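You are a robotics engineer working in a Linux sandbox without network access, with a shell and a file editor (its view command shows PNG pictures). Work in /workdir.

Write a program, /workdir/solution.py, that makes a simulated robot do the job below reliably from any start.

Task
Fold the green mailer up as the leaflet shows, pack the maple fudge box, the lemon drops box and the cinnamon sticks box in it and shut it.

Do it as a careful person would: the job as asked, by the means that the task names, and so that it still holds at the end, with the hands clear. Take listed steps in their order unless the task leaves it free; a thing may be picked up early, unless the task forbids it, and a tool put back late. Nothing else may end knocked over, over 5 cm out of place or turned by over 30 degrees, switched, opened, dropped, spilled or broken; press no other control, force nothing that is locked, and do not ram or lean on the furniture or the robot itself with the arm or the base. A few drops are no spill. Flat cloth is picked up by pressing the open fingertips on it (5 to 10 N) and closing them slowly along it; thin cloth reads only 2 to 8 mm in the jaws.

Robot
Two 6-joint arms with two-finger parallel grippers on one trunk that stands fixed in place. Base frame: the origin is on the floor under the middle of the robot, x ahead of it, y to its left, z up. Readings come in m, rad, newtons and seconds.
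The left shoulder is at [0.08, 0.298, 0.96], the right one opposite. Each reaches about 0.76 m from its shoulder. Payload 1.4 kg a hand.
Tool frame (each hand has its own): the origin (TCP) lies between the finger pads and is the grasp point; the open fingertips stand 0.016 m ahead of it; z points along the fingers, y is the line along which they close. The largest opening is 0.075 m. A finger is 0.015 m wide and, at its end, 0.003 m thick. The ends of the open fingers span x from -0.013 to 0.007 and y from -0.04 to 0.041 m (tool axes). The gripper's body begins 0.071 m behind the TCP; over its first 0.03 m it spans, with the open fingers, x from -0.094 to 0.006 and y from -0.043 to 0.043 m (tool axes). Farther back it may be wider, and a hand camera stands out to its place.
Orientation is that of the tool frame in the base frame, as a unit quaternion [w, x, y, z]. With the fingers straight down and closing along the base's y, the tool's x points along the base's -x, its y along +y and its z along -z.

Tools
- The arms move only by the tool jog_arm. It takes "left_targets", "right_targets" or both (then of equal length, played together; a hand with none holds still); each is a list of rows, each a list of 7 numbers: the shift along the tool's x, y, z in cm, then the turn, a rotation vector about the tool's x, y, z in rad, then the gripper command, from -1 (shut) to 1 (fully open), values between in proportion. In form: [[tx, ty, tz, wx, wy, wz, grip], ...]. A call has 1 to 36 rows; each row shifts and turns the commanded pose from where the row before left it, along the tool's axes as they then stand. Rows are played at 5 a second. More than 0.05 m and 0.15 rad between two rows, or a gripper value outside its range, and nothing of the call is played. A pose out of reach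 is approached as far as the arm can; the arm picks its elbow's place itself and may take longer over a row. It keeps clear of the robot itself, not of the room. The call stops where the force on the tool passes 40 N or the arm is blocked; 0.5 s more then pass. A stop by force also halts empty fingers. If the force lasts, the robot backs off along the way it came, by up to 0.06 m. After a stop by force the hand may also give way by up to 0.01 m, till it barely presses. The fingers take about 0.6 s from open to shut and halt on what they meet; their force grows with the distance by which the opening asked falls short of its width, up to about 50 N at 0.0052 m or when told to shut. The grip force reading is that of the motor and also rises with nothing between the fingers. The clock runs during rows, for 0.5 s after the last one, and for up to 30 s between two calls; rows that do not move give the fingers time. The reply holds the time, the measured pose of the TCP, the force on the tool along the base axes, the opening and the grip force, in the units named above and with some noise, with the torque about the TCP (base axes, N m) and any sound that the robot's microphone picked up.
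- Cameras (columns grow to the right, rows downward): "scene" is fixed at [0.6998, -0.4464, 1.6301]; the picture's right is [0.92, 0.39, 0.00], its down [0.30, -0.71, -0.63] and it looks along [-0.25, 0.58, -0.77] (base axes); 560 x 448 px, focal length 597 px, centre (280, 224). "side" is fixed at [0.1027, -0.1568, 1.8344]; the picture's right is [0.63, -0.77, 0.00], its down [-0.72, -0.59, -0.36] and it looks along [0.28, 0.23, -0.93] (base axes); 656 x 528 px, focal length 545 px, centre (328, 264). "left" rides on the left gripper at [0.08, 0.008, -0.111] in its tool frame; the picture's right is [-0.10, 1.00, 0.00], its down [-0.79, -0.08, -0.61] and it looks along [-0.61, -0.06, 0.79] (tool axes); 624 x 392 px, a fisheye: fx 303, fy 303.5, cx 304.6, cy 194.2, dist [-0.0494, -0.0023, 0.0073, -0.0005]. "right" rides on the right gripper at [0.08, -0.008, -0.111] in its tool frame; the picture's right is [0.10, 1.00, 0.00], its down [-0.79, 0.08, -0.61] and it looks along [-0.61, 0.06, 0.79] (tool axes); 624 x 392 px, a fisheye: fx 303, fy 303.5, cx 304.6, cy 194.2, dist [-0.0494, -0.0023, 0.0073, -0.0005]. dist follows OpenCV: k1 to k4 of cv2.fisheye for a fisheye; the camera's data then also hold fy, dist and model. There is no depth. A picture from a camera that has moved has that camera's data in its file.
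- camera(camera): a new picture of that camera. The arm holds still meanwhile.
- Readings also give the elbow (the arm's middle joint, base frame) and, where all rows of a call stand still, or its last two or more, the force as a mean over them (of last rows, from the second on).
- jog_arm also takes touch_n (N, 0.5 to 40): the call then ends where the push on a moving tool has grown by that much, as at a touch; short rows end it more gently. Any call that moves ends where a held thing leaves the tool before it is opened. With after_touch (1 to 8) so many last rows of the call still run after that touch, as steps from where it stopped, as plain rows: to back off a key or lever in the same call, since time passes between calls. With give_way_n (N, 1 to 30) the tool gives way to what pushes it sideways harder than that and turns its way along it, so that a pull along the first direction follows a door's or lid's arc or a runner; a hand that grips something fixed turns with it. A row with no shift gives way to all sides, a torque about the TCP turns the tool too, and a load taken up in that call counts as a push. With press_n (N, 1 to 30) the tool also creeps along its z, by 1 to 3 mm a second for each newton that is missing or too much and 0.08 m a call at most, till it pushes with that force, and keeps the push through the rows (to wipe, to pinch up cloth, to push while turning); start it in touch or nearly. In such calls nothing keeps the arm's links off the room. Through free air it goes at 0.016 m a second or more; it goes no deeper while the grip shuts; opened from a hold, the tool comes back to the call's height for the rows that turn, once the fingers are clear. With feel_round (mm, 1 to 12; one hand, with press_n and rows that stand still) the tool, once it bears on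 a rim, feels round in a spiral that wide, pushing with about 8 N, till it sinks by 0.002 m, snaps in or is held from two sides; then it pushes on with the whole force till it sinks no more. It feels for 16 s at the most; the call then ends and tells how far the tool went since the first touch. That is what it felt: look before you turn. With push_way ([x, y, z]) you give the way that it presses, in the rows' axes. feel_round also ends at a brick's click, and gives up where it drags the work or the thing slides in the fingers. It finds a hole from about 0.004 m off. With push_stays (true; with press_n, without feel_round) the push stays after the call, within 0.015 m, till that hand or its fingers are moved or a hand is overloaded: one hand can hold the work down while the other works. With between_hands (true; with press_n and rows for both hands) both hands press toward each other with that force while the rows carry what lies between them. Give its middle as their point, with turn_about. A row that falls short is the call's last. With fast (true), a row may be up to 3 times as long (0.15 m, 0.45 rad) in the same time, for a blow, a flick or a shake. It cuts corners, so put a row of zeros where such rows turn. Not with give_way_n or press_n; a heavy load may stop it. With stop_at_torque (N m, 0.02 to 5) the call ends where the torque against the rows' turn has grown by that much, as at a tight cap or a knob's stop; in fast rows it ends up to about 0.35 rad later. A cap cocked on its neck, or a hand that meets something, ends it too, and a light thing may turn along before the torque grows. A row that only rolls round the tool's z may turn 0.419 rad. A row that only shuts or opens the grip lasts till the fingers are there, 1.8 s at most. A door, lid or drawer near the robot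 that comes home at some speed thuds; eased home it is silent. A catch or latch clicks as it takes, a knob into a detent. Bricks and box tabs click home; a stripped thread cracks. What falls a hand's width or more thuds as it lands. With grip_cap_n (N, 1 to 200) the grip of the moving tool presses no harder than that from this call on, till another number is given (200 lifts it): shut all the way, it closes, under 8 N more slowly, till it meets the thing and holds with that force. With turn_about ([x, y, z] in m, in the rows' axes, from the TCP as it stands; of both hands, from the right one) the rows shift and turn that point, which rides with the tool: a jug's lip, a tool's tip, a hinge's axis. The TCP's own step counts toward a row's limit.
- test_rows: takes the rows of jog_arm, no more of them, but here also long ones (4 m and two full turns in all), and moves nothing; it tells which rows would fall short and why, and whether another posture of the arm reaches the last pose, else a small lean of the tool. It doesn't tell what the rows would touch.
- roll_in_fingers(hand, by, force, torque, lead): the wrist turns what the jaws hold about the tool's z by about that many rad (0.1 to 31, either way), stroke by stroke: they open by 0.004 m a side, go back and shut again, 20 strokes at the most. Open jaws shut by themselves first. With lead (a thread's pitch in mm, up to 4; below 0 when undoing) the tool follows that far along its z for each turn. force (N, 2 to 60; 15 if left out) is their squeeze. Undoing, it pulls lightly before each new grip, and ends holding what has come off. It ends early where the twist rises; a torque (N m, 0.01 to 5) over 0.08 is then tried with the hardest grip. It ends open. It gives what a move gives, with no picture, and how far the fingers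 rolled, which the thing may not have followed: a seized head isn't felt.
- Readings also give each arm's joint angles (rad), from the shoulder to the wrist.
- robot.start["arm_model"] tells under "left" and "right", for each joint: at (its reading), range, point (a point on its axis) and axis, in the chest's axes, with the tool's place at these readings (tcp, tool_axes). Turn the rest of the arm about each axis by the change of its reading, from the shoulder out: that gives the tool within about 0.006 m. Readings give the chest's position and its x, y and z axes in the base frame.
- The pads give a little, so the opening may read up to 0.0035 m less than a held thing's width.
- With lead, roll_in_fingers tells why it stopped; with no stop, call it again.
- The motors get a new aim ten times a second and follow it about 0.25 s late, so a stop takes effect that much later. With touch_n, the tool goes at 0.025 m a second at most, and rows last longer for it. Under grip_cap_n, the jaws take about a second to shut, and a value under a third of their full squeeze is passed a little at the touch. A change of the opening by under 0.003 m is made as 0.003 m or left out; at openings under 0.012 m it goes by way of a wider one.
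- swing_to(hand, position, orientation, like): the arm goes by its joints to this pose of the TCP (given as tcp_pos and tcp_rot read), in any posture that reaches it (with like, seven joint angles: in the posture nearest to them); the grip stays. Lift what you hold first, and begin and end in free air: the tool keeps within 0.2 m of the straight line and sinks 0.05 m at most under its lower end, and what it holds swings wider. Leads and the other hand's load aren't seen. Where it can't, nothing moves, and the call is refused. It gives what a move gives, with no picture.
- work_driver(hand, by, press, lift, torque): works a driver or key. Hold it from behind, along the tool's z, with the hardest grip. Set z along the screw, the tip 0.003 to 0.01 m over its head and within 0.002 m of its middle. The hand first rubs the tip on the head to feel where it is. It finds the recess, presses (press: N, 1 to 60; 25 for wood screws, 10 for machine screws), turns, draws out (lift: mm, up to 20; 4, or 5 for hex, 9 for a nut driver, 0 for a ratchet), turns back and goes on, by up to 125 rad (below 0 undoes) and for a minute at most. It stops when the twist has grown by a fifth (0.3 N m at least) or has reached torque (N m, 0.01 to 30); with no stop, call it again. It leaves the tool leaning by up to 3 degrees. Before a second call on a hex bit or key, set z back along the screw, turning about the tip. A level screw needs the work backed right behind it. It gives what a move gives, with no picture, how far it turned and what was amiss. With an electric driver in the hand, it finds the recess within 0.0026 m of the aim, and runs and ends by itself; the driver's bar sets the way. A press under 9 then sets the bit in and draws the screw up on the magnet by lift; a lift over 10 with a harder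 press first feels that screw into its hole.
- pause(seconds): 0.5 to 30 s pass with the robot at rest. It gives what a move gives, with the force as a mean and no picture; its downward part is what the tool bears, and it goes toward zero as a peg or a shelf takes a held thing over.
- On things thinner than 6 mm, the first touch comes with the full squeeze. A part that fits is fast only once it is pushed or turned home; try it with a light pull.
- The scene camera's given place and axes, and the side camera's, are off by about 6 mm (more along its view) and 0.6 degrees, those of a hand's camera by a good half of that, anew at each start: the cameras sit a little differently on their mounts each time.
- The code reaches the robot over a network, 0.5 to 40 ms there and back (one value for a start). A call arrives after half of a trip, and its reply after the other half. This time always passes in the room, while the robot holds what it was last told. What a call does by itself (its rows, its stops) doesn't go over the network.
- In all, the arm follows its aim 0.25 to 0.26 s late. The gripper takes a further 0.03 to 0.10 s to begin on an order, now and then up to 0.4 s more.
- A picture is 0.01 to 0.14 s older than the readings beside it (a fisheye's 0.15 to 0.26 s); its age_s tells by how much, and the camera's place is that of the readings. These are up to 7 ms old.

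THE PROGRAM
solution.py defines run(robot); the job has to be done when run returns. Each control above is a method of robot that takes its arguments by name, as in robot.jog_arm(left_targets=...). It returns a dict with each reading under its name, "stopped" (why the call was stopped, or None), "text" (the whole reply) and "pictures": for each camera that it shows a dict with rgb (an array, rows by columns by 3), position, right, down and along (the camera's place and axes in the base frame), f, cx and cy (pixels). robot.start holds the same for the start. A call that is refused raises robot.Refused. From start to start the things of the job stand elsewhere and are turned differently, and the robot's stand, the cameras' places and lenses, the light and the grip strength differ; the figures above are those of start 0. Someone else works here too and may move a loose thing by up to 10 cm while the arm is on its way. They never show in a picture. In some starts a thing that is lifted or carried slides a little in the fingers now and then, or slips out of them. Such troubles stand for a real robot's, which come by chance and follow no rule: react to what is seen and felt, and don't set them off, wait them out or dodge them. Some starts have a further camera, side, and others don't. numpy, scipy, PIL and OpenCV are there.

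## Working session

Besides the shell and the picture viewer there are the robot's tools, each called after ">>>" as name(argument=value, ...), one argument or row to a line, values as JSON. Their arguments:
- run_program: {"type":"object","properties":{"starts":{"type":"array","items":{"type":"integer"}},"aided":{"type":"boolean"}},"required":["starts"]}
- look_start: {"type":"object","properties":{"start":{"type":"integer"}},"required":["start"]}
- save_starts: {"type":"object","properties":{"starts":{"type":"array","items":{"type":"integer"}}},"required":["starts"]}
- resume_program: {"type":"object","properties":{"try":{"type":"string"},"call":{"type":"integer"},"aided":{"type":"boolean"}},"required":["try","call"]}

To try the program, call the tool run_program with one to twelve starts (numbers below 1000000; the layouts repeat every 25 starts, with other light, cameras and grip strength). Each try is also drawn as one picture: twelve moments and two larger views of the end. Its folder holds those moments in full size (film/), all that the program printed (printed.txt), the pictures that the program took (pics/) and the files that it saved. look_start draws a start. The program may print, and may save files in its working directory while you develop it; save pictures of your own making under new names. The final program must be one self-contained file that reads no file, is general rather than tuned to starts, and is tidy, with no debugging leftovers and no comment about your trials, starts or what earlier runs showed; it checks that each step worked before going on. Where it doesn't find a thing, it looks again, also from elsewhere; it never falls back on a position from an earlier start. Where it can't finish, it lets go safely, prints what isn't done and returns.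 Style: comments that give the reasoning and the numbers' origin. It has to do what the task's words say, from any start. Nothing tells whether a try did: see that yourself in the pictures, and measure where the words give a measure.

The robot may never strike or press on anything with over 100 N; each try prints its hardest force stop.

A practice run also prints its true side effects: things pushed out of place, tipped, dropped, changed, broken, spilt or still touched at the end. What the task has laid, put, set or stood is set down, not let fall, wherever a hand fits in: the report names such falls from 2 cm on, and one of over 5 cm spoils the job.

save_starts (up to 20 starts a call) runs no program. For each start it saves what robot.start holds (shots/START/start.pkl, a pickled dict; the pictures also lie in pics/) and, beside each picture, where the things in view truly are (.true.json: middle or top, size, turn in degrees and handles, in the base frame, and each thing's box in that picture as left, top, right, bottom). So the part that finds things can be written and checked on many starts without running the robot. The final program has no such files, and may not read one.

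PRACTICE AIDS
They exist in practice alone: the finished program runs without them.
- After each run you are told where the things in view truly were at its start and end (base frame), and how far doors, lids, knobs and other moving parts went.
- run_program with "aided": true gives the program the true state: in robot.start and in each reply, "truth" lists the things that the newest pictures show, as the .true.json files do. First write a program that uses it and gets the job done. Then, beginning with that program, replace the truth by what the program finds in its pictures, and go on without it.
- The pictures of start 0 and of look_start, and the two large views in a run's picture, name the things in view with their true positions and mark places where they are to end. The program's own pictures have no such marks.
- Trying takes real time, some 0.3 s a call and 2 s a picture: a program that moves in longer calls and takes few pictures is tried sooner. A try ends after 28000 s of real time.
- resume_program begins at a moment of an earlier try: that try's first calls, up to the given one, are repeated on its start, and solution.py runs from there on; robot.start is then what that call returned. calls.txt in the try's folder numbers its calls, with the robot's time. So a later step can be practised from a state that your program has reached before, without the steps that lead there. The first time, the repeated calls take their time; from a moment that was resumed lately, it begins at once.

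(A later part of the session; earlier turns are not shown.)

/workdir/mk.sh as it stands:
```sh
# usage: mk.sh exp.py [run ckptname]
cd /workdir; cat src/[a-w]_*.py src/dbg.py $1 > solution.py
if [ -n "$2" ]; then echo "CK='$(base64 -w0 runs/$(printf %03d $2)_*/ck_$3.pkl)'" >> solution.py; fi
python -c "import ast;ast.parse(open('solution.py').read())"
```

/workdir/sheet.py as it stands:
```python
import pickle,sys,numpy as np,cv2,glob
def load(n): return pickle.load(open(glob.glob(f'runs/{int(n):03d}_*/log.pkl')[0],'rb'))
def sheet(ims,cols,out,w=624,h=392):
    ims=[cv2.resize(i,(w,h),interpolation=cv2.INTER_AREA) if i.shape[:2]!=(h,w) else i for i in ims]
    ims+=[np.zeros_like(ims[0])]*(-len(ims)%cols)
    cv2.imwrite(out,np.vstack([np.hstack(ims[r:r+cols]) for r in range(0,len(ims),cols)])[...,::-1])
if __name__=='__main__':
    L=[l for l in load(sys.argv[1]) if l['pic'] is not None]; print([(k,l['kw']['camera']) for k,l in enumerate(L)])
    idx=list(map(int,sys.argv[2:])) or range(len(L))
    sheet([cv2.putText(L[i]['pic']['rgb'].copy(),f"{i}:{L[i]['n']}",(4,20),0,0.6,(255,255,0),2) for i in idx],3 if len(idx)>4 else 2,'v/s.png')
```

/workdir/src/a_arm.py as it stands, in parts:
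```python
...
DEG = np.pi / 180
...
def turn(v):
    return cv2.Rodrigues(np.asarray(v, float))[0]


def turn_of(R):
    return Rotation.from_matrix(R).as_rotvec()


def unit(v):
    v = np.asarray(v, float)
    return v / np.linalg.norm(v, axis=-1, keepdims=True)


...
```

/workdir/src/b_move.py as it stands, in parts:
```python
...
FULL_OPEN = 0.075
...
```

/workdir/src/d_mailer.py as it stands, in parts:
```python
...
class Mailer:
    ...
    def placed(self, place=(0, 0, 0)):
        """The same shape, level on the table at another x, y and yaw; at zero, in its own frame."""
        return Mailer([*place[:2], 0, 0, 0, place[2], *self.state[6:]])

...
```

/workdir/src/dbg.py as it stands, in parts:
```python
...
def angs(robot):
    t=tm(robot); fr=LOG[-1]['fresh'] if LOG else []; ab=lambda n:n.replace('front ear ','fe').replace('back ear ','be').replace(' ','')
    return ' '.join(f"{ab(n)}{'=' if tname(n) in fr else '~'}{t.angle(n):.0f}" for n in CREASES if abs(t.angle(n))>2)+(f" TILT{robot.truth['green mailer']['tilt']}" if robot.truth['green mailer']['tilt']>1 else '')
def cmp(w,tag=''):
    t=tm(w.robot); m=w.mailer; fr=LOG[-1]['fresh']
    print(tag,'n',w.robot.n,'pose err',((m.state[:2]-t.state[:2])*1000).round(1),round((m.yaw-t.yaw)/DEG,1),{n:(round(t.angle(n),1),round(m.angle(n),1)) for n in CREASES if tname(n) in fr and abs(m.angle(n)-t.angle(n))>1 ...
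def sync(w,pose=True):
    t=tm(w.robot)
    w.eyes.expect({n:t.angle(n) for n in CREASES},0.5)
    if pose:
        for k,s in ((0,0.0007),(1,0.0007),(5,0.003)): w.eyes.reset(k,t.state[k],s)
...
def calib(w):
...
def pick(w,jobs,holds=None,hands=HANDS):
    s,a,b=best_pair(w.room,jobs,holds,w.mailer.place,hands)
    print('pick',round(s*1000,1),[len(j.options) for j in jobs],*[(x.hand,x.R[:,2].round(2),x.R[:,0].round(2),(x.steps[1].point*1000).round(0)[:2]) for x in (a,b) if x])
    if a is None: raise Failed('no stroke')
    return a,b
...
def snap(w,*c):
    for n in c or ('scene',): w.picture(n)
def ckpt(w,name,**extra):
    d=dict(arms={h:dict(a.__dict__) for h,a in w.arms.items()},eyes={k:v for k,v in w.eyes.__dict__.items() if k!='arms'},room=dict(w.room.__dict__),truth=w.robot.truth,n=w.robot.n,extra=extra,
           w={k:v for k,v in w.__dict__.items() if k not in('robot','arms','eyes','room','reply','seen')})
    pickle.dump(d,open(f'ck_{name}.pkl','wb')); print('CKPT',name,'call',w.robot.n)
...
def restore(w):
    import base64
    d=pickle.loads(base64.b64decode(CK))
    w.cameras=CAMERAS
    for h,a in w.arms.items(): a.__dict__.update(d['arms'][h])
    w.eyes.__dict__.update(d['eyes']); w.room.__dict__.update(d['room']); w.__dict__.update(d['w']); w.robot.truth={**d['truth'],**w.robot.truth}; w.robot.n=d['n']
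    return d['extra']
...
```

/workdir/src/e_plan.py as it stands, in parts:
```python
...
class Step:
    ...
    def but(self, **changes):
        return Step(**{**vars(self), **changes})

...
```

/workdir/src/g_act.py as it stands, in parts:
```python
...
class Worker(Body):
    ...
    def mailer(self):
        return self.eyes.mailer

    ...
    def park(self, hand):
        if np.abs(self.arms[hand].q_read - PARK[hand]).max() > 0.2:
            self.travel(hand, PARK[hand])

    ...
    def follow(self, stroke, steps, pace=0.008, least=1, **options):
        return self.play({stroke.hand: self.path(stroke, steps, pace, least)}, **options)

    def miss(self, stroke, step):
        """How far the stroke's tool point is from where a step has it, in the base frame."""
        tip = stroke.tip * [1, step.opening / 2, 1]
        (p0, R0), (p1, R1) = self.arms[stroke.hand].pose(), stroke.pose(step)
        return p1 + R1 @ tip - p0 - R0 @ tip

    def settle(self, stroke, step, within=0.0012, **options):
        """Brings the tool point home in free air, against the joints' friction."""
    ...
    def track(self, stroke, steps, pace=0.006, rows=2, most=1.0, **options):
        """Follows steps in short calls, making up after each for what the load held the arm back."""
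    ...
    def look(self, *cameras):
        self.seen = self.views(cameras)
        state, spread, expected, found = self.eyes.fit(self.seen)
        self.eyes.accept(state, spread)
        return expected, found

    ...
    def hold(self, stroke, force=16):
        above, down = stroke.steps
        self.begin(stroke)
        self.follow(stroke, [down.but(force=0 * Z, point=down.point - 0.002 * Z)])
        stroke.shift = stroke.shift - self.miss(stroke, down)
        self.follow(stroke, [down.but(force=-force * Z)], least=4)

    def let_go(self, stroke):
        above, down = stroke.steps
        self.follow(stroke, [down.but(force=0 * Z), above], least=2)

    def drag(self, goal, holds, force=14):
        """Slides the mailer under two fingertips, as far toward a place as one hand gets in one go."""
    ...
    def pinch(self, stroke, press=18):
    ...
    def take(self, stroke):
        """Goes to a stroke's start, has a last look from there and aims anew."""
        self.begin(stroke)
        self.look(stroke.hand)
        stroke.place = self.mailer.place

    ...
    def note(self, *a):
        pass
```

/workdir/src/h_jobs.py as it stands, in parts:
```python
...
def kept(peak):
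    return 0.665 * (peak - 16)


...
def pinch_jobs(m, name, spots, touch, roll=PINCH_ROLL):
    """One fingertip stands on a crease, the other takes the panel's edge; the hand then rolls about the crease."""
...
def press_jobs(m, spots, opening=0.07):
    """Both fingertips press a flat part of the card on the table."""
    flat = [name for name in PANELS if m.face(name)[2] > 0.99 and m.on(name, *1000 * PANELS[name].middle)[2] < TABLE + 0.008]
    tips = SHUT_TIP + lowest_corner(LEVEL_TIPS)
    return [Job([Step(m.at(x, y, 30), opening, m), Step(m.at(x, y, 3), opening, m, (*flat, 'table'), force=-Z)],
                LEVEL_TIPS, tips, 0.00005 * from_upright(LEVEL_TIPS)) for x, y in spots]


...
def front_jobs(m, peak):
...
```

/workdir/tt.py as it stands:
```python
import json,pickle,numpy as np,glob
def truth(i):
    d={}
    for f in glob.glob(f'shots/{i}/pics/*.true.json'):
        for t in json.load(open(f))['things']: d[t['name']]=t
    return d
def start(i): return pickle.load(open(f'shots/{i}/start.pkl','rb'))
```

View /workdir/start0/pics/000_scene.png

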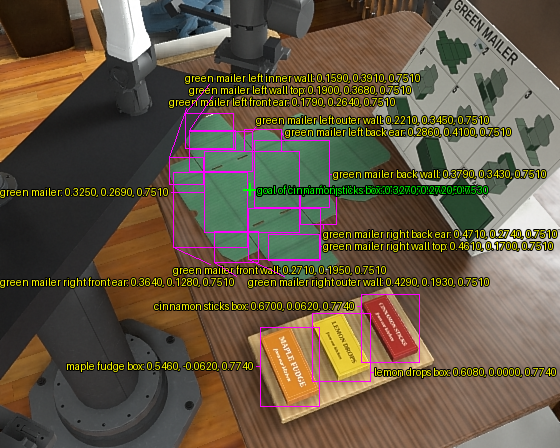

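```bash
cd /workdir; python - <<'EOF'
from tt import truth
t=truth(4)
for k,v in t.items(): print(k,v)
EOF
ls runs; ls runs/021_start4; cat runs/021_start4/printed.txt | tail -40
```

```text
green mailer {'name': 'green mailer', 'centre': [0.417, -0.141, 0.751], 'size': [0.186, 0.113, 0.003], 'yaw': -80.0, 'tilt': 0, 'foot_top_z': [0.75, 0.753], 'box': [137, 129, 287, 228]}
maple fudge box {'name': 'maple fudge box', 'centre': [0.342, -0.53, 0.774], 'size': [0.115, 0.052, 0.016], 'yaw': -90.0, 'tilt': 0, 'foot_top_z': [0.766, 0.782], 'box': [-1, 163, 42, 200]}
green mailer inside {'name': 'green mailer inside', 'top': [0.421, -0.141, 0.753], 'size': [0.142, 0.086], 'yaw': -80.0}
lemon drops box {'name': 'lemon drops box', 'centre': [0.43, -0.53, 0.774], 'size': [0.1, 0.054, 0.016], 'yaw': -90.0, 'tilt': 0, 'foot_top_z': [0.766, 0.782], 'box': [21, 203, 63, 235]}
cinnamon sticks box {'name': 'cinnamon sticks box', 'centre': [0.518, -0.53, 0.774], 'size': [0.108, 0.045, 0.016], 'yaw': -90.0, 'tilt': 0, 'foot_top_z': [0.766, 0.782], 'box': [43, 235, 86, 264]}
green mailer left front ear {'name': 'green mailer left front ear', 'centre': [0.308, -0.043, 0.751], 'handles': [[0.309, -0.024, 0.751]], 'moves': 'turns', 'axis': [0.99, 0.17, 0.0], 'pivot': [0.31, -0.068, 0.751], 'now': -0.0, 'shut_open': [90.0, 0.0], 'box': [231, 70, 297, 129]}
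green mailer right front ear {'name': 'green mailer right front ear', 'centre': [0.347, -0.27, 0.751], 'handles': [[0.354, -0.288, 0.751]], 'moves': 'turns', 'axis': [-0.99, -0.17, 0.0], 'pivot': [0.341, -0.246, 0.751], 'now': -0.0, 'shut_open': [90.0, 0.0], 'box': [96, 127, 140, 178]}
green mailer left wall top {'name': 'green mailer left wall top', 'centre': [0.388, 0.024, 0.751], 'moves': 'turns', 'axis': [0.99, 0.17, 0.0], 'pivot': [0.389, 0.021, 0.751], 'now': 0.0, 'shut_open': [90.0, 0.0], 'box': [318, 114, 341, 187]}
green mailer left outer wall {'name': 'green mailer left outer wall', 'centre': [0.395, -0.014, 0.751], 'moves': 'turns', 'axis': [0.99, 0.17, 0.0], 'pivot': [0.401, -0.049, 0.751], 'now': -0.0, 'shut_open': [90.0, 0.0], 'box': [257, 112, 339, 200]}
green mailer left inner wall {'name': 'green mailer left inner wall', 'centre': [0.382, 0.062, 0.751], 'handles': [[0.377, 0.089, 0.751]], 'moves': 'turns', 'axis': [0.99, 0.17, 0.0], 'pivot': [0.388, 0.027, 0.751], 'now': 0.0, 'shut_open': [90.0, 0.0], 'box': [323, 101, 393, 186]}
green mailer front wall {'name': 'green mailer front wall', 'centre': [0.327, -0.157, 0.751], 'moves': 'turns', 'axis': [-0.17, 0.99, 0.0], 'pivot': [0.361, -0.151, 0.751], 'now': 0.0, 'shut_open': [90.0, 0.0], 'box': [112, 75, 258, 171]}
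green mailer right outer wall {'name': 'green mailer right outer wall', 'centre': [0.439, -0.268, 0.751], 'moves': 'turns', 'axis': [-0.99, -0.17, 0.0], 'pivot': [0.433, -0.233, 0.751], 'now': -0.0, 'shut_open': [90.0, 0.0], 'box': [106, 168, 175, 236]}
green mailer right wall top {'name': 'green mailer right wall top', 'centre': [0.446, -0.307, 0.751], 'moves': 'turns', 'axis': [-0.99, -0.17, 0.0], 'pivot': [0.445, -0.303, 0.751], 'now': 0.0, 'shut_open': [90.0, 0.0], 'box': [105, 183, 142, 233]}
green mailer right inner wall {'name': 'green mailer right inner wall', 'centre': [0.452, -0.344, 0.751], 'handles': [[0.457, -0.371, 0.751]], 'moves': 'turns', 'axis': [-0.99, -0.17, 0.0], 'pivot': [0.446, -0.31, 0.751], 'now': 0.0, 'shut_open': [90.0, 0.0], 'box': [83, 183, 141, 240]}
green mailer left back ear {'name': 'green mailer left back ear', 'centre': [0.487, -0.012, 0.751], 'handles': [[0.48, 0.006, 0.751]], 'moves': 'turns', 'axis': [0.99, 0.17, 0.0], 'pivot': [0.493, -0.037, 0.751], 'now': 0.0, 'shut_open': [90.0, 0.0], 'box': [286, 194, 329, 234]}
green mailer back wall {'name': 'green mailer back wall', 'centre': [0.508, -0.126, 0.751], 'moves': 'turns', 'axis': [0.17, -0.99, 0.0], 'pivot': [0.473, -0.132, 0.751], 'now': -0.0, 'shut_open': [90.0, 0.0], 'box': [176, 201, 299, 248]}
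003_start9
004_start9
005_start9
006_start9
007_start9
008_start9
009_start9
010_start9
011_start9
012_start9
013_start9
014_start4
015_start4
016_start4
017_start4
018_start4
019_start4
020_start4
021_start4
022_start4
023_start4
024_start4
025_start4
026_start4
026_start8
calls.txt
ck_cal.pkl
ck_drag.pkl
ck_pinched.pkl
film
film.png
log.pkl
pics
printed.txt
solution.py
left True 141 141 0.20609479151438492
left 84 84 0.2214403604293822 [-17.403   5.996 -19.55   -4.044  51.903  42.424]
left 96 96 0.19095999863511437 [-12.972   2.15  -10.713   4.559  50.14   23.842]
right True 125 125 0.1832400658087181
right 123 123 0.18161027750778502 [-1.871 -0.272 -9.184 -8.872  1.417 11.767]
right 99 98 0.2922975583283849 [ 1.18  -2.669 -9.026  4.238  6.809 24.777]
 n 24 pose err [-0.3  0. ] 0.0 {}
CKPT cal call 24
27 held: off [1.5 0.5 1.1] w 69.9 F [-0. -1. 16.] {} moved [ 0.  0. -0.] 
28 slid: off [-8.5 51.1  2.8] w 69.9 F [-3.  7.  8.] {} moved [ 10. -33.  -2.] 
  at [ 0.381 -0.161 -1.549] [ 0.33  -0.17  -1.571]
29 slid: off [-3.9 49.   2.6] w 69.9 F [-1.  7.  7.] {} moved [ 15. -77.  -3.] 
  at [ 0.328 -0.176 -1.58 ] [ 0.33  -0.17  -1.571]
31 let go: off [1.  1.7 2.2] w 70.1 F [-0. -1. -4.] {} moved [-7. 15.  7.] 
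dragged n 31 pose err [-15.1  -6.7] -6.9 {}
seen n 33 pose err [-0.8  0.2] -0.0 {}
CKPT drag call 33
pick 8.8 [6, 6] ('right', array([ 0.14, -0.04, -0.99]), array([-0.99, -0.01, -0.14]), array([108.,  55.]))
39 touch: off [ 0.3 -0.6  1.7] w 75.0 F [ 1. -1.  5.] {} moved [-0.  0. -0.] 
41 shut: off [ 1.7  2.2 -0.3] w 69.0 F [-1.  1. 22.] {} moved [0. 1. 0.] 
Stopped: stopped in row 19 (right hand): the arm was blocked; the commanded pose is now the measured one
43 rolled: off [2.8 7.1 0.6] w 63.4 F [ 1. -0.  2.] {'back': 44.9, 'back ear R': 15.8} moved [0. 1. 0.] 
45 away: off [ 0.6 -3.7 -3.9] w 75.0 F [-2.  3. -3.] {'back': 18.0, 'back ear R': 3.8} moved [-3. -3. -1.] 
CKPT pinched call 46
pick 2.8 [14, 17] ('left', array([ 0.89,  0.08, -0.44]), array([ 0.07, -1.  , -0.03]), array([-165.,  118.])) ('right', array([ 0.,  0., -1.]), array([-0.71, -0.71,  0.  ]), array([200.,   0.]))
53 s0: off [-0.1  9.4  6.6] w 0.0 F [-2. -4.  5.] {'back': 18.0, 'back ear R': 3.8} moved [-0. -0.  0.] 
54 s1: off [-11.   13.8   2. ] w 0.0 F [-5. -5.  3.] {'back': 15.0, 'wing L': -1.5, 'outer L': -0.7, 'front ear R': 0.9, 'back ear R': 3.8, 'outer R': 1.0} moved [ 3.  9. -3.] 
55 s2: off [-12.   21.9  -5.7] w 0.0 F [-2.  8. -3.] {'back': 20.0, 'back ear L': 2.8, 'wing L': -0.8, 'front ear R': 0.9, 'back ear R': 3.8} moved [ 4.  8. -2.] 
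57 s3: off [-15.2  29.   -5.2] w 0.0 F [-2.  8. -3.] {'back': 23.6, 'back ear L': 3.4, 'wing L': -1.2, 'front ear R': 2.0, 'back ear R': 3.8, 'outer R': 2.1} moved [ 3.  4. -2.] 
58 s4: off [-18.2  37.7  -3.8] w 0.0 F [-3.  9.  0.] {'back': 27.1, 'back ear L': 4.4, 'wing L': -1.3, 'front ear R': 2.8, 'back ear R': 3.8, 'outer R': 3.0} moved [ 4.  0. -1.] 
60 s5: off [-21.6  47.6  -2.3] w 0.0 F [-6. 10. -3.] {'back': 30.7, 'back ear L': 5.7, 'wing L': -1.3, 'front ear R': 2.6, 'back ear R': 3.8, 'outer R': 2.8, 'inner R': 0.5} moved [ 4. -4.  0.] 
61 s6: off [-23.7  55.5  -0.8] w 0.0 F [-6. 10. -3.] {'back': 33.6, 'back ear L': 7.4, 'wing L': -1.3, 'front ear R': 1.8, 'back ear R': 3.8, 'outer R': 1.9, 'inner R': 0.5} moved [ 4. -6.  1.] 
63 s7: off [-25.2  63.2   1.5] w 0.0 F [-8. 10. -2.] {'back': 36.2, 'back ear L': 8.8, 'wing L': -1.2, 'front ear R': 1.4, 'back ear R': 3.8, 'inner R': 0.5} moved [  5. -10.   2.] 
64 s8: off [-26.2  69.    7.6] w 0.0 F [-14.   6.   6.] {'back': 34.3, 'back ear L': 8.4, 'front ear R': 1.3, 'back ear R': 3.8, 'top R': -0.5, 'inner R': 0.6} moved [  8. -14.   3.] 
67 s0: off [-19.4  42.5   0.3] w 0.0 F [-10.  -3.   3.] {'back': 18.1, 'lid': -3.7, 'wing L': 4.3, 'front ear R': 7.0, 'back ear R': 6.0, 'outer R': 7.6, 'top R': -0.5, 'inner R': 0.6} moved [  9. -14.   3.] 
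68 s1: off [-1.4  4.7 -0.6] w 0.0 F [ 3.  4. -4.] {'back': 18.1, 'lid': -3.7, 'back ear L': 0.8, 'front ear R': 1.3, 'back ear R': 4.9, 'top R': -0.7, 'inner R': 0.7} moved [  6. -30.   7.] 
```

```bash
cd /workdir; cat > src/e16.py <<'EOF'
BT=('back ear L','back ear R','wing L','wing R','outer L','outer R','table','back')
def main(w):
    calib(w); ckpt(w,'cal')
    w.drag(np.array([0.385,-0.08,-60*DEG]),press_jobs(w.mailer.placed(),[(0,0)]),10)
    cmp(w,'dragged'); w.look('scene','side'); cmp(w,'seen'); sync(w); ckpt(w,'drag')
    m=w.mailer.placed()
    S,_=pick(w,pinch_jobs(m,'front',[(-45,-56.6),(45,-56.6)],('front','floor','table')))
    w.pinch(S); sync(w); m=w.mailer.placed()
    S,_=pick(w,pinch_jobs(m,'back',[(-108,55),(108,55)],BT))
    w.pinch(S); sync(w); snap(w); ckpt(w,'pinched'); m=w.mailer.placed()
    S,H=pick(w,front_jobs(m,150),press_jobs(m,[(-200,0),(200,0),(-140,0),(140,0),(60,30),(-60,30)]))
    w.park(H.hand); w.park(S.hand); w.hold(H); w.take(S); w.settle(S,S.steps[1],0.002); w.note('at',S,S.steps[1])
    for i,s in enumerate(S.steps[2:-3]):
        w.track(S,[s]); w.note(f's{i}',S,s)
    snap(w)
    w.robot.pause(seconds=4)
    for s in S.steps[-3:]: w.follow(S,[s]); w.note('b',S,s)
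    sync(w); w.let_go(H); ckpt(w,'front'); snap(w,'scene','side')
EOF
sh mk.sh src/e16.py
```

```text
(no output)
```

>>> run_program(
  starts=[4],
  aided=true,
)

```text
start 4: the program ran to its end; ended at 67 s after 33 calls; force stops 0; side effects: none; picture: runs/027_start4/film.png
truly, at the start (base frame, m): green mailer middle [0.417, -0.141, 0.751], turned -80.0 degrees; maple fudge box middle [0.342, -0.53, 0.774], turned -90.0 degrees; green mailer inside top [0.421, -0.141, 0.753], turned -80.0 degrees; lemon drops box middle [0.43, -0.53, 0.774], turned -90.0 degrees; cinnamon sticks box middle [0.518, -0.53, 0.774], turned -90.0 degrees; green mailer left front ear middle [0.308, -0.043, 0.751], turned to -0.0 degrees (shut 90.0, open 0.0); green mailer right front ear middle [0.347, -0.27, 0.751], turned to -0.0 degrees (shut 90.0, open 0.0); green mailer left wall top middle [0.388, 0.024, 0.751], turned to 0.0 degrees (shut 90.0, open 0.0); green mailer left outer wall middle [0.395, -0.014, 0.751], turned to -0.0 degrees (shut 90.0, open 0.0); green mailer left inner wall middle [0.382, 0.062, 0.751], turned to 0.0 degrees (shut 90.0, open 0.0); green mailer front wall middle [0.327, -0.157, 0.751], turned to 0.0 degrees (shut 90.0, open 0.0); green mailer right outer wall middle [0.439, -0.268, 0.751], turned to -0.0 degrees (shut 90.0, open 0.0); green mailer right wall top middle [0.446, -0.307, 0.751], turned to 0.0 degrees (shut 90.0, open 0.0); green mailer right inner wall middle [0.452, -0.344, 0.751], turned to 0.0 degrees (shut 90.0, open 0.0); green mailer left back ear middle [0.487, -0.012, 0.751], turned to 0.0 degrees (shut 90.0, open 0.0); green mailer back wall middle [0.508, -0.126, 0.751], turned to -0.0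 degrees (shut 90.0, open 0.0)
truly, at the end (base frame, m): green mailer middle [0.381, -0.094, 0.751], turned -82.0 degrees; maple fudge box middle [0.342, -0.53, 0.774], turned -90.0 degrees; green mailer inside top [0.385, -0.093, 0.753], turned -82.0 degrees; lemon drops box middle [0.43, -0.53, 0.774], turned -90.0 degrees; cinnamon sticks box middle [0.518, -0.53, 0.774], turned -90.0 degrees; green mailer back wall middle [0.473, -0.08, 0.752], turned to 0.0 degrees (shut 90.0, open 0.0); green mailer front wall middle [0.291, -0.107, 0.752], turned to 0.1 degrees (shut 90.0, open 0.0); green mailer left outer wall middle [0.363, 0.034, 0.752], turned to 0.0 degrees (shut 90.0, open 0.0); green mailer left back ear middle [0.454, 0.033, 0.752], turned to 0.0 degrees (shut 90.0, open 0.0); green mailer right outer wall middle [0.4, -0.222, 0.752], turned to 0.0 degrees (shut 90.0, open 0.0); green mailer left front ear middle [0.275, 0.007, 0.752], turned to 0.0 degrees (shut 90.0, open 0.0); green mailer right back ear middle [0.488, -0.195, 0.752], turned to 0.0 degrees (shut 90.0, open 0.0); green mailer left wall top middle [0.357, 0.072, 0.752], turned to -0.0 degrees (shut 90.0, open 0.0); green mailer right front ear middle [0.309, -0.221, 0.752], turned to 0.0 degrees (shut 90.0, open 0.0); green mailer lid middle [0.562, -0.067, 0.752], turned to -0.0 degrees (shut 90.0, open 0.0); green mailer right wall top middle [0.406, -0.26, 0.752], turned to -0.0 degrees (shut 90.0, open 0.0)
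truly, parts that move: green mailer left front ear turns from 90 (shut) to 0 (open) degrees: -0 at the start, -0 to -0 on the way, 0 at the end; green mailer right front ear turns from 90 (shut) to 0 (open) degrees: -0 at the start, -0 to -0 on the way, 0 at the end; green mailer left wall top turns from 90 (shut) to 0 (open) degrees: 0 at the start, 0 to 0 on the way, -0 at the end; green mailer left outer wall turns from 90 (shut) to 0 (open) degrees: -0 at the start, -0 to 0.1 on the way, 0 at the end; green mailer left inner wall turns from 90 (shut) to 0 (open) degrees: 0 at the start, 0 to 0 on the way, 0 at the end; green mailer front wall turns from 90 (shut) to 0 (open) degrees: 0 at the start, 0 to 0.1 on the way, 0.1 at the end; green mailer right outer wall turns from 90 (shut) to 0 (open) degrees: -0 at the start, -0 to -0 on the way, 0 at the end; green mailer right wall top turns from 90 (shut) to 0 (open) degrees: 0 at the start, -0.1 to 0 on the way, -0 at the end
left True 134 134 0.16535752901145928
left 87 87 0.1780234216616421 [-17.52 4.509 -13.79 -3.759 52.68 44.38]
left 98 98 0.21881423609473305 [-13.05 3.056 -9.332 3.262 52.87 24.67]
right True 124 124 0.15932740545856516
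right 123 123 0.1639161129325144 [-0.4944 -0.9828 -6.037 -14.03 4.016 9.667]
right 98 97 0.32124297834072224 [3.465 -1.432 -7.739 0.5188 8.114 22.31]
 n 24 pose err [-0.2 0.1] -0.0 {}
CKPT cal call 24
27 held: off [-0.5 -0.2 1.2] rot [0 0 0] w 69.8 F [1 1 14] trim [0 0 0 0 0 0]  moved [0 0 0] 
28 slid: off [21.3 12 3.5] rot [2 -4 0] w 69.6 F [5 -3 10] trim [0 0 0 0 0 0]  moved [-34 -14 -1] 
  at [0.406 -0.09247 -1.06] [0.385 -0.08 -1.047]
29 slid: off [17.1 15.8 4.6] rot [3 -3 0] w 69.6 F [4 6 7] trim [0 0 0 0 0 0]  moved [-52 -26 -1] 
  at [0.3863 -0.07416 -1.048] [0.385 -0.08 -1.047]
31 let go: off [2.1 0 0.2] rot [0 0 0] w 70.1 F [-1 0 -3] trim [0 0 0 0 0 0]  moved [15 -14 -22] 
dragged n 31 pose err [5.3 19.8] 21.6 {}
seen n 33 pose err [9.5 0.2] 17.6 {}
CKPT drag call 33
pick -1000 [6, 6]
FAILED no stroke
```

```bash
cd /workdir
cat > src/e17.py <<'EOF'
def ratchet(self, stroke, press=14):
    above, flat, *rolled, away = stroke.steps
    arm=self.arms[stroke.hand]
    hinge = unit(turn_of(rolled[-1].swing)); top = np.linalg.norm(turn_of(rolled[-1].swing))/DEG
    def at(a,opening,force=press,torque=0,**k): return flat.but(opening=opening,swing=turn(a*DEG*hinge),force=-force*Z,torque=torque*hinge,**k)
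    self.take(stroke)
    wide = at(0,FULL_OPEN,0)
    self.settle(stroke, wide.but(point=flat.point + 0.008 * Z))
    self.follow(stroke, [wide.but(point=flat.point - 0.003 * Z)], 0.003)
    self.note('touch', stroke, wide)
    stroke.shift = -self.miss(stroke, wide)
    self.follow(stroke, [at(0,FULL_OPEN,18,-0.35)], least=4)
    self.follow(stroke, [at(0,FULL_OPEN,18,-0.35,shut=True)], least=7, grip_cap_n=9)
    for k in range(6):
        width=arm.width
        self.note('shut', stroke, at(0,width))
        if width<0.008: break
        stroke.shift = -self.miss(stroke, at(0,width))
        arc=[at(a,width,np.interp(a,[8,28],[18 if k==0 else 12,10]),0.1,shut=True) for a in (np.r_[np.arange(2,16,2),np.linspace(16,top,9)] if k==0 else np.linspace(5,top,10))]
        self.follow(stroke,arc); self.robot.pause(seconds=3)
        self.note('rolled',stroke,arc[-1].but(opening=arm.width)); snap(self,stroke.hand)
        width=arm.width; rel=np.degrees(np.arccos(min(1,width/0.069))); back=kept(rel+top)-rel
        self.follow(stroke,[at(a,width,10,shut=True) for a in np.linspace(top,back,6)])
        self.note('back',stroke,at(back,arm.width))
        wide=min(FULL_OPEN,width+0.008)
        self.follow(stroke,[at(back,wide,10)],least=3); self.follow(stroke,[at(0,wide,10,0.1)],least=3)
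        self.note('open',stroke,at(0,wide))
        while True:
            goal=max(0,arm.width-0.012)
            self.follow(stroke,[at(0,o,12,0.1) for o in np.linspace(arm.width,goal,3)[1:]]+[at(0,goal,12,0.1)])
            print('    close',round(goal*1000),round(arm.width*1000,1),self.reply[stroke.hand+'_grip_force'],angs(self.robot))
            if arm.width>goal+0.004 or goal==0: break
    return at
def main(w):
    calib(w); ckpt(w,'cal')
    m=w.mailer.placed()
    S,_=pick(w,pinch_jobs(m,'front',[(-45,-55.5),(45,-55.5)],('front','floor','table')))
    at=ratchet(w,S); snap(w,'scene',S.hand); sync(w); ckpt(w,'ratchet',S=(S.hand,S.R,S.tip,S.shift,S.place))
EOF
sh mk.sh src/e17.py
```

```text
(no output)
```

>>> run_program(
  starts=[8],
  aided=true,
)

```text
start 8: the program ran to its end; ended at 84 s after 44 calls; force stops 0; side effects: gift mailer is still touched; gift mailer front is still touched; picture: runs/028_start8/film.png
truly, at the start (base frame, m): green mailer middle [0.401, 0.186, 0.751], turned -44.0 degrees; maple fudge box middle [0.581, -0.098, 0.774], turned -45.0 degrees; green mailer inside top [0.404, 0.189, 0.753], turned -44.0 degrees; lemon drops box middle [0.643, -0.035, 0.774], turned -45.0 degrees; cinnamon sticks box middle [0.706, 0.027, 0.774], turned -45.0 degrees; green mailer left outer wall middle [0.308, 0.275, 0.751], turned to -0.0 degrees (shut 90.0, open 0.0); green mailer left front ear middle [0.255, 0.2, 0.751], turned to -0.0 degrees (shut 90.0, open 0.0); green mailer left wall top middle [0.279, 0.302, 0.751], turned to 0.0 degrees (shut 90.0, open 0.0); green mailer left inner wall middle [0.252, 0.328, 0.751], turned to 0.0 degrees (shut 90.0, open 0.0); green mailer left back ear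 middle [0.38, 0.331, 0.751], turned to 0.0 degrees (shut 90.0, open 0.0); green mailer front wall middle [0.338, 0.12, 0.751], turned to 0.0 degrees (shut 90.0, open 0.0); green mailer back wall middle [0.465, 0.253, 0.751], turned to -0.0 degrees (shut 90.0, open 0.0); green mailer right front ear middle [0.422, 0.041, 0.751], turned to -0.0 degrees (shut 90.0, open 0.0); green mailer left lid wing middle [0.448, 0.393, 0.751], turned to 0.0 degrees (shut 90.0, open 0.0); green mailer right outer wall middle [0.495, 0.097, 0.751], turned to -0.0 degrees (shut 90.0, open 0.0); green mailer lid middle [0.527, 0.318, 0.751], turned to -0.0 degrees (shut 90.0, open 0.0)
truly, at the end (base frame, m): green mailer middle [0.392, 0.178, 0.752], turned -41.0 degrees; maple fudge box middle [0.581, -0.098, 0.774], turned -45.0 degrees; green mailer inside top [0.395, 0.181, 0.753], turned -41.0 degrees; lemon drops box middle [0.643, -0.035, 0.774], turned -45.0 degrees; cinnamon sticks box middle [0.706, 0.027, 0.774], turned -45.0 degrees; green mailer front wall middle [0.332, 0.109, 0.754], turned to 4.1 degrees (shut 90.0, open 0.0); green mailer left front ear middle [0.246, 0.185, 0.754], turned to 0.1 degrees (shut 90.0, open 0.0); green mailer left outer wall middle [0.294, 0.263, 0.752], turned to 0.1 degrees (shut 90.0, open 0.0); green mailer left wall top middle [0.265, 0.288, 0.752], turned to -0.0 degrees (shut 90.0, open 0.0); green mailer back wall middle [0.452, 0.248, 0.752], turned to -0.3 degrees (shut 90.0, open 0.0); green mailer right front ear middle [0.42, 0.035, 0.754], turned to 0.1 degrees (shut 90.0, open 0.0); green mailer left back ear middle [0.364, 0.322, 0.752], turned to 0.0 degrees (shut 90.0, open 0.0); green mailer left inner wall middle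 [0.236, 0.313, 0.752], turned to -0.0 degrees (shut 90.0, open 0.0); green mailer right outer wall middle [0.49, 0.094, 0.752], turned to 0.1 degrees (shut 90.0, open 0.0); green mailer right back ear middle [0.539, 0.172, 0.752], turned to 0.0 degrees (shut 90.0, open 0.0); green mailer right wall top middle [0.519, 0.069, 0.752], turned to -0.0 degrees (shut 90.0, open 0.0)
truly, parts that move: green mailer left outer wall turns from 90 (shut) to 0 (open) degrees: -0 at the start, -0 to 0.2 on the way, 0.1 at the end; green mailer left front ear turns from 90 (shut) to 0 (open) degrees: -0 at the start, -0 to 0.1 on the way, 0.1 at the end; green mailer left wall top turns from 90 (shut) to 0 (open) degrees: 0 at the start, 0 to 0 on the way, -0 at the end; green mailer left inner wall turns from 90 (shut) to 0 (open) degrees: 0 at the start, 0 to 0 on the way, -0 at the end; green mailer left back ear turns from 90 (shut) to 0 (open) degrees: 0 at the start, 0 to 0 on the way, 0 at the end; green mailer front wall turns from 90 (shut) to 0 (open) degrees: 0 at the start, 0 to 5.3 on the way, 4.1 at the end; green mailer back wall turns from 90 (shut) to 0 (open) degrees: -0 at the start, -1.2 to -0 on the way, -0.3 at the end; green mailer right front ear turns from 90 (shut) to 0 (open) degrees: -0 at the start, -0 to 0.1 on the way, 0.1 at the end
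left True 139 139 0.1669149564207668
left 38 38 0.19519221592497704 [-14.46 -11.87 10.69 -17.06 10.18 -56.42]
left 124 124 0.18642596359594843 [-17.94 -6.898 4.428 -15.01 17.59 -62.02]
right True 150 150 0.2179882575090879
right 92 91 0.2941412208296481 [-22.4 46.87 -62.84 81.59 2.397 26.03]
right 116 115 0.31803612147067173 [-15.9 48.31 -66.49 74.5 8.268 6.36]
 n 24 pose err [-0.7 0.2] -0.2 {}
CKPT cal call 24
pick 12.0 [6, 6] ('left', array([0, 0.04, -1]), array([-1, 0, 0]), array([-45, -56]))
   settle [-2.1 -0.2 -1.7]
   settle [-0.4 -0.3 -0.4]
30 touch: off [-1 0.2 1] rot [0 0 0] w 74.8 F [-2 -1 7] trim [ 0  1  4 -4 -5  7]  moved [1 0 0] 
32 shut: off [-1.5 -1 -0.3] rot [0 0 0] w 73.7 F [2 0 22] trim [ 0  1  4 -4 -5  7]  moved [1 0 0] 
34 rolled: off [2.2 -6.5 2.8] rot [1 -2 0] w 33.2 F [-2 -1 7] trim [ 0  1  4 -4 -5  7] front=5 moved [1 -2 1] 
36 back: off [6.4 -13.6 1.2] rot [0 -2 -1] w 0.0 F [4 4 9] trim [ 0  1  4 -4 -5  7] front=3 moved [1 -2 1] 
38 open: off [7 11.9 4.1] rot [2 -2 0] w 40.2 F [3 6 11] trim [ 0  1  4 -4 -5  7]  moved [-1 -14 3] 
    close 28 28.1 0.0 
    close 16 16.5 2.0 
    close 5 0.3 4.6 front=4
    close 0 0.0 0.9 front=4
42 shut: off [8.5 -15.8 0] rot [-3 -2 1] w 0.0 F [-2 -6 16] trim [ 0  1  4 -4 -5  7] front=4 moved [0 -12 3] 
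CKPT ratchet call 44
```

```bash
cd /workdir; python sheet.py 28 8 9 10 11
```

```text
[(0, 'scene'), (1, 'side'), (2, 'left'), (3, 'left'), (4, 'left'), (5, 'right'), (6, 'right'), (7, 'right'), (8, 'left'), (9, 'left'), (10, 'scene'), (11, 'left')]
```

View /workdir/v/s.png

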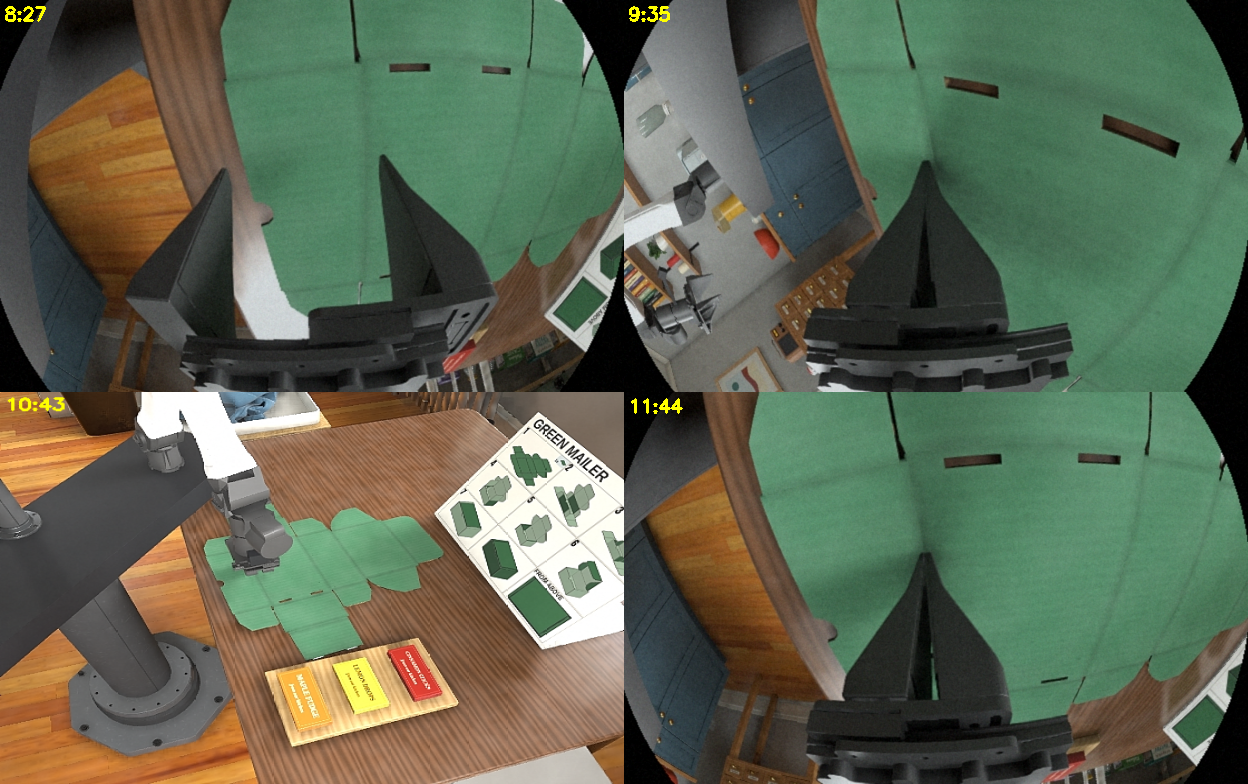

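```bash
cd /workdir; cat > src/e18.py <<'EOF'
def main(w):
    restore(w); self=w
    m=w.mailer.placed()
    stroke,_=pick(w,pinch_jobs(m,'front',[(-45,-55.5),(45,-55.5)],('front','floor','table')))
    above, flat, *rolled, away = stroke.steps
    arm=self.arms[stroke.hand]
    hinge = unit(turn_of(rolled[-1].swing)); top = np.linalg.norm(turn_of(rolled[-1].swing))/DEG
    def at(a,opening,force=14,torque=0,**k): return flat.but(opening=opening,swing=turn(a*DEG*hinge),force=-force*Z,torque=torque*hinge,**k)
    self.take(stroke)
    wide = at(0,FULL_OPEN,0)
    self.settle(stroke, wide.but(point=flat.point + 0.008 * Z))
    self.follow(stroke, [wide.but(point=flat.point - 0.003 * Z)], 0.003)
    self.note('touch', stroke, wide); snap(w,'left')
    stroke.shift = -self.miss(stroke, wide)
    self.follow(stroke, [at(0,FULL_OPEN,18,-0.35)], least=4); self.note('press', stroke, wide); snap(w,'left')
    for cap in (6,9,12,15,20):
        self.follow(stroke, [at(0,FULL_OPEN,18,-0.35,shut=True)], least=7, grip_cap_n=cap)
        self.note(f'shut {cap} {w.reply["left_grip_force"]}', stroke, wide.but(opening=arm.width))
        if cap in(9,20): snap(w,'left')
EOF
sh mk.sh src/e18.py 28 cal
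```

```text
(no output)
```

>>> resume_program(
  try="028_start8",
  call=24,
  aided=true,
)

```text
start 8: the program ran to its end; ended at 74 s after 16 calls; force stops 0; side effects: gift mailer is still touched; gift mailer front is still touched; picture: runs/029_start8/film.png
truly, at the start (base frame, m): green mailer middle [0.401, 0.186, 0.751], turned -44.0 degrees; maple fudge box middle [0.581, -0.098, 0.774], turned -45.0 degrees; green mailer inside top [0.404, 0.189, 0.753], turned -44.0 degrees; lemon drops box middle [0.643, -0.035, 0.774], turned -45.0 degrees; cinnamon sticks box middle [0.706, 0.027, 0.774], turned -45.0 degrees; green mailer left outer wall middle [0.308, 0.275, 0.751], turned to -0.0 degrees (shut 90.0, open 0.0); green mailer left front ear middle [0.255, 0.2, 0.751], turned to -0.0 degrees (shut 90.0, open 0.0); green mailer left wall top middle [0.279, 0.302, 0.751], turned to 0.0 degrees (shut 90.0, open 0.0); green mailer left inner wall middle [0.252, 0.328, 0.751], turned to 0.0 degrees (shut 90.0, open 0.0); green mailer left back ear middle [0.38, 0.331, 0.751], turned to 0.0 degrees (shut 90.0, open 0.0); green mailer front wall middle [0.338, 0.12, 0.751], turned to 0.0 degrees (shut 90.0, open 0.0); green mailer back wall middle [0.465, 0.253, 0.751], turned to -0.0 degrees (shut 90.0, open 0.0); green mailer right front ear middle [0.422, 0.041, 0.751], turned to -0.0 degrees (shut 90.0, open 0.0); green mailer left lid wing middle [0.448, 0.393, 0.751], turned to 0.0 degrees (shut 90.0, open 0.0); green mailer right outer wall middle [0.495, 0.097, 0.751], turned to -0.0 degrees (shut 90.0, open 0.0); green mailer lid middle [0.527, 0.318, 0.751], turned to -0.0 degrees (shut 90.0, open 0.0)
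truly, at the end (base frame, m): green mailer middle [0.401, 0.186, 0.752], turned -44.0 degrees; maple fudge box middle [0.581, -0.098, 0.774], turned -45.0 degrees; green mailer inside top [0.404, 0.189, 0.753], turned -44.0 degrees; lemon drops box middle [0.643, -0.035, 0.774], turned -45.0 degrees; cinnamon sticks box middle [0.706, 0.027, 0.774], turned -45.0 degrees; green mailer front wall middle [0.338, 0.12, 0.751], turned to 0.0 degrees (shut 90.0, open 0.0); green mailer left front ear middle [0.255, 0.2, 0.751], turned to 0.0 degrees (shut 90.0, open 0.0); green mailer left outer wall middle [0.307, 0.275, 0.752], turned to 0.0 degrees (shut 90.0, open 0.0); green mailer left wall top middle [0.279, 0.302, 0.752], turned to -0.0 degrees (shut 90.0, open 0.0); green mailer right front ear middle [0.422, 0.041, 0.752], turned to 0.0 degrees (shut 90.0, open 0.0); green mailer left inner wall middle [0.251, 0.328, 0.752], turned to -0.0 degrees (shut 90.0, open 0.0); green mailer back wall middle [0.464, 0.253, 0.752], turned to -0.0 degrees (shut 90.0, open 0.0); green mailer left back ear middle [0.38, 0.331, 0.752], turned to -0.0 degrees (shut 90.0, open 0.0); green mailer right outer wall middle [0.494, 0.097, 0.752], turned to 0.0 degrees (shut 90.0, open 0.0); green mailer right wall top middle [0.523, 0.07, 0.752], turned to -0.0 degrees (shut 90.0, open 0.0); green mailer right back ear middle [0.547, 0.173, 0.752], turned to -0.0 degrees (shut 90.0, open 0.0)
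truly, parts that move: green mailer left outer wall turns from 90 (shut) to 0 (open) degrees: -0 at the start, -0 to -0 on the way, 0 at the end; green mailer left front ear turns from 90 (shut) to 0 (open) degrees: -0 at the start, -0 to -0 on the way, 0 at the end; green mailer left wall top turns from 90 (shut) to 0 (open) degrees: 0 at the start, 0 to 0 on the way, -0 at the end; green mailer left inner wall turns from 90 (shut) to 0 (open) degrees: 0 at the start, 0 to 0 on the way, -0 at the end; green mailer left back ear turns from 90 (shut) to 0 (open) degrees: 0 at the start, 0 to 0 on the way, -0 at the end; green mailer front wall turns from 90 (shut) to 0 (open) degrees: 0 at the start, 0 to 0 on the way, 0 at the end; green mailer back wall turns from 90 (shut) to 0 (open) degrees: -0 at the start, -0 to -0 on the way, -0 at the end; green mailer right front ear turns from 90 (shut) to 0 (open) degrees: -0 at the start, -0 to -0 on the way, 0 at the end
pick 12.0 [6, 6] ('left', array([0, 0.04, -1]), array([-1, 0, 0]), array([-45, -56]))
   settle [-1.8 1.8 -2.8]
   settle [0 -1.1 0.4]
30 touch: off [-1 0.5 1.1] rot [0 0 0] w 75.1 F [0 -1 7] trim [ 3  5  4 -4  0  5]  moved [1 0 0] 
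32 press: off [-2.1 0.5 -0.3] rot [0 0 0] w 74.8 F [3 1 24] trim [ 3  5  4 -4  0  5]  moved [1 0 0] 
34 shut 6 6.2: off [-2.1 -0.5 -0.5] rot [0 0 0] w 73.2 F [1 -1 23] trim [ 3  5  4 -4  0  5]  moved [1 0 0] 
35 shut 9 5.9: off [-2.1 -0.5 -0.5] rot [0 0 0] w 73.2 F [2 -1 24] trim [ 3  5  4 -4  0  5]  moved [1 0 0] 
37 shut 12 9.8: off [-2.2 -0.6 -0.5] rot [0 0 0] w 73.2 F [3 0 23] trim [ 3  5  4 -4  0  5]  moved [1 0 0] 
38 shut 15 14.8: off [-2.1 -0.5 -0.5] rot [0 0 0] w 73.2 F [3 0 23] trim [ 3  5  4 -4  0  5]  moved [1 0 0] 
39 shut 20 18.3: off [-2.1 -0.8 -0.4] rot [0 0 0] w 72.9 F [2 -2 23] trim [ 3  5  4 -4  0  5]  moved [1 0 0]
```

```bash
cd /workdir; python - <<'EOF'
from lib import *
L=[l for l in load(29) if l['pic'] is not None]
ims=[cv2.resize(l['pic']['rgb'][110:270,180:440],None,fx=3,fy=3,interpolation=cv2.INTER_CUBIC) for l in L[1:]]
sheet(ims,2,'v/s.png',780,480)
EOF
```

```text
(no output)
```

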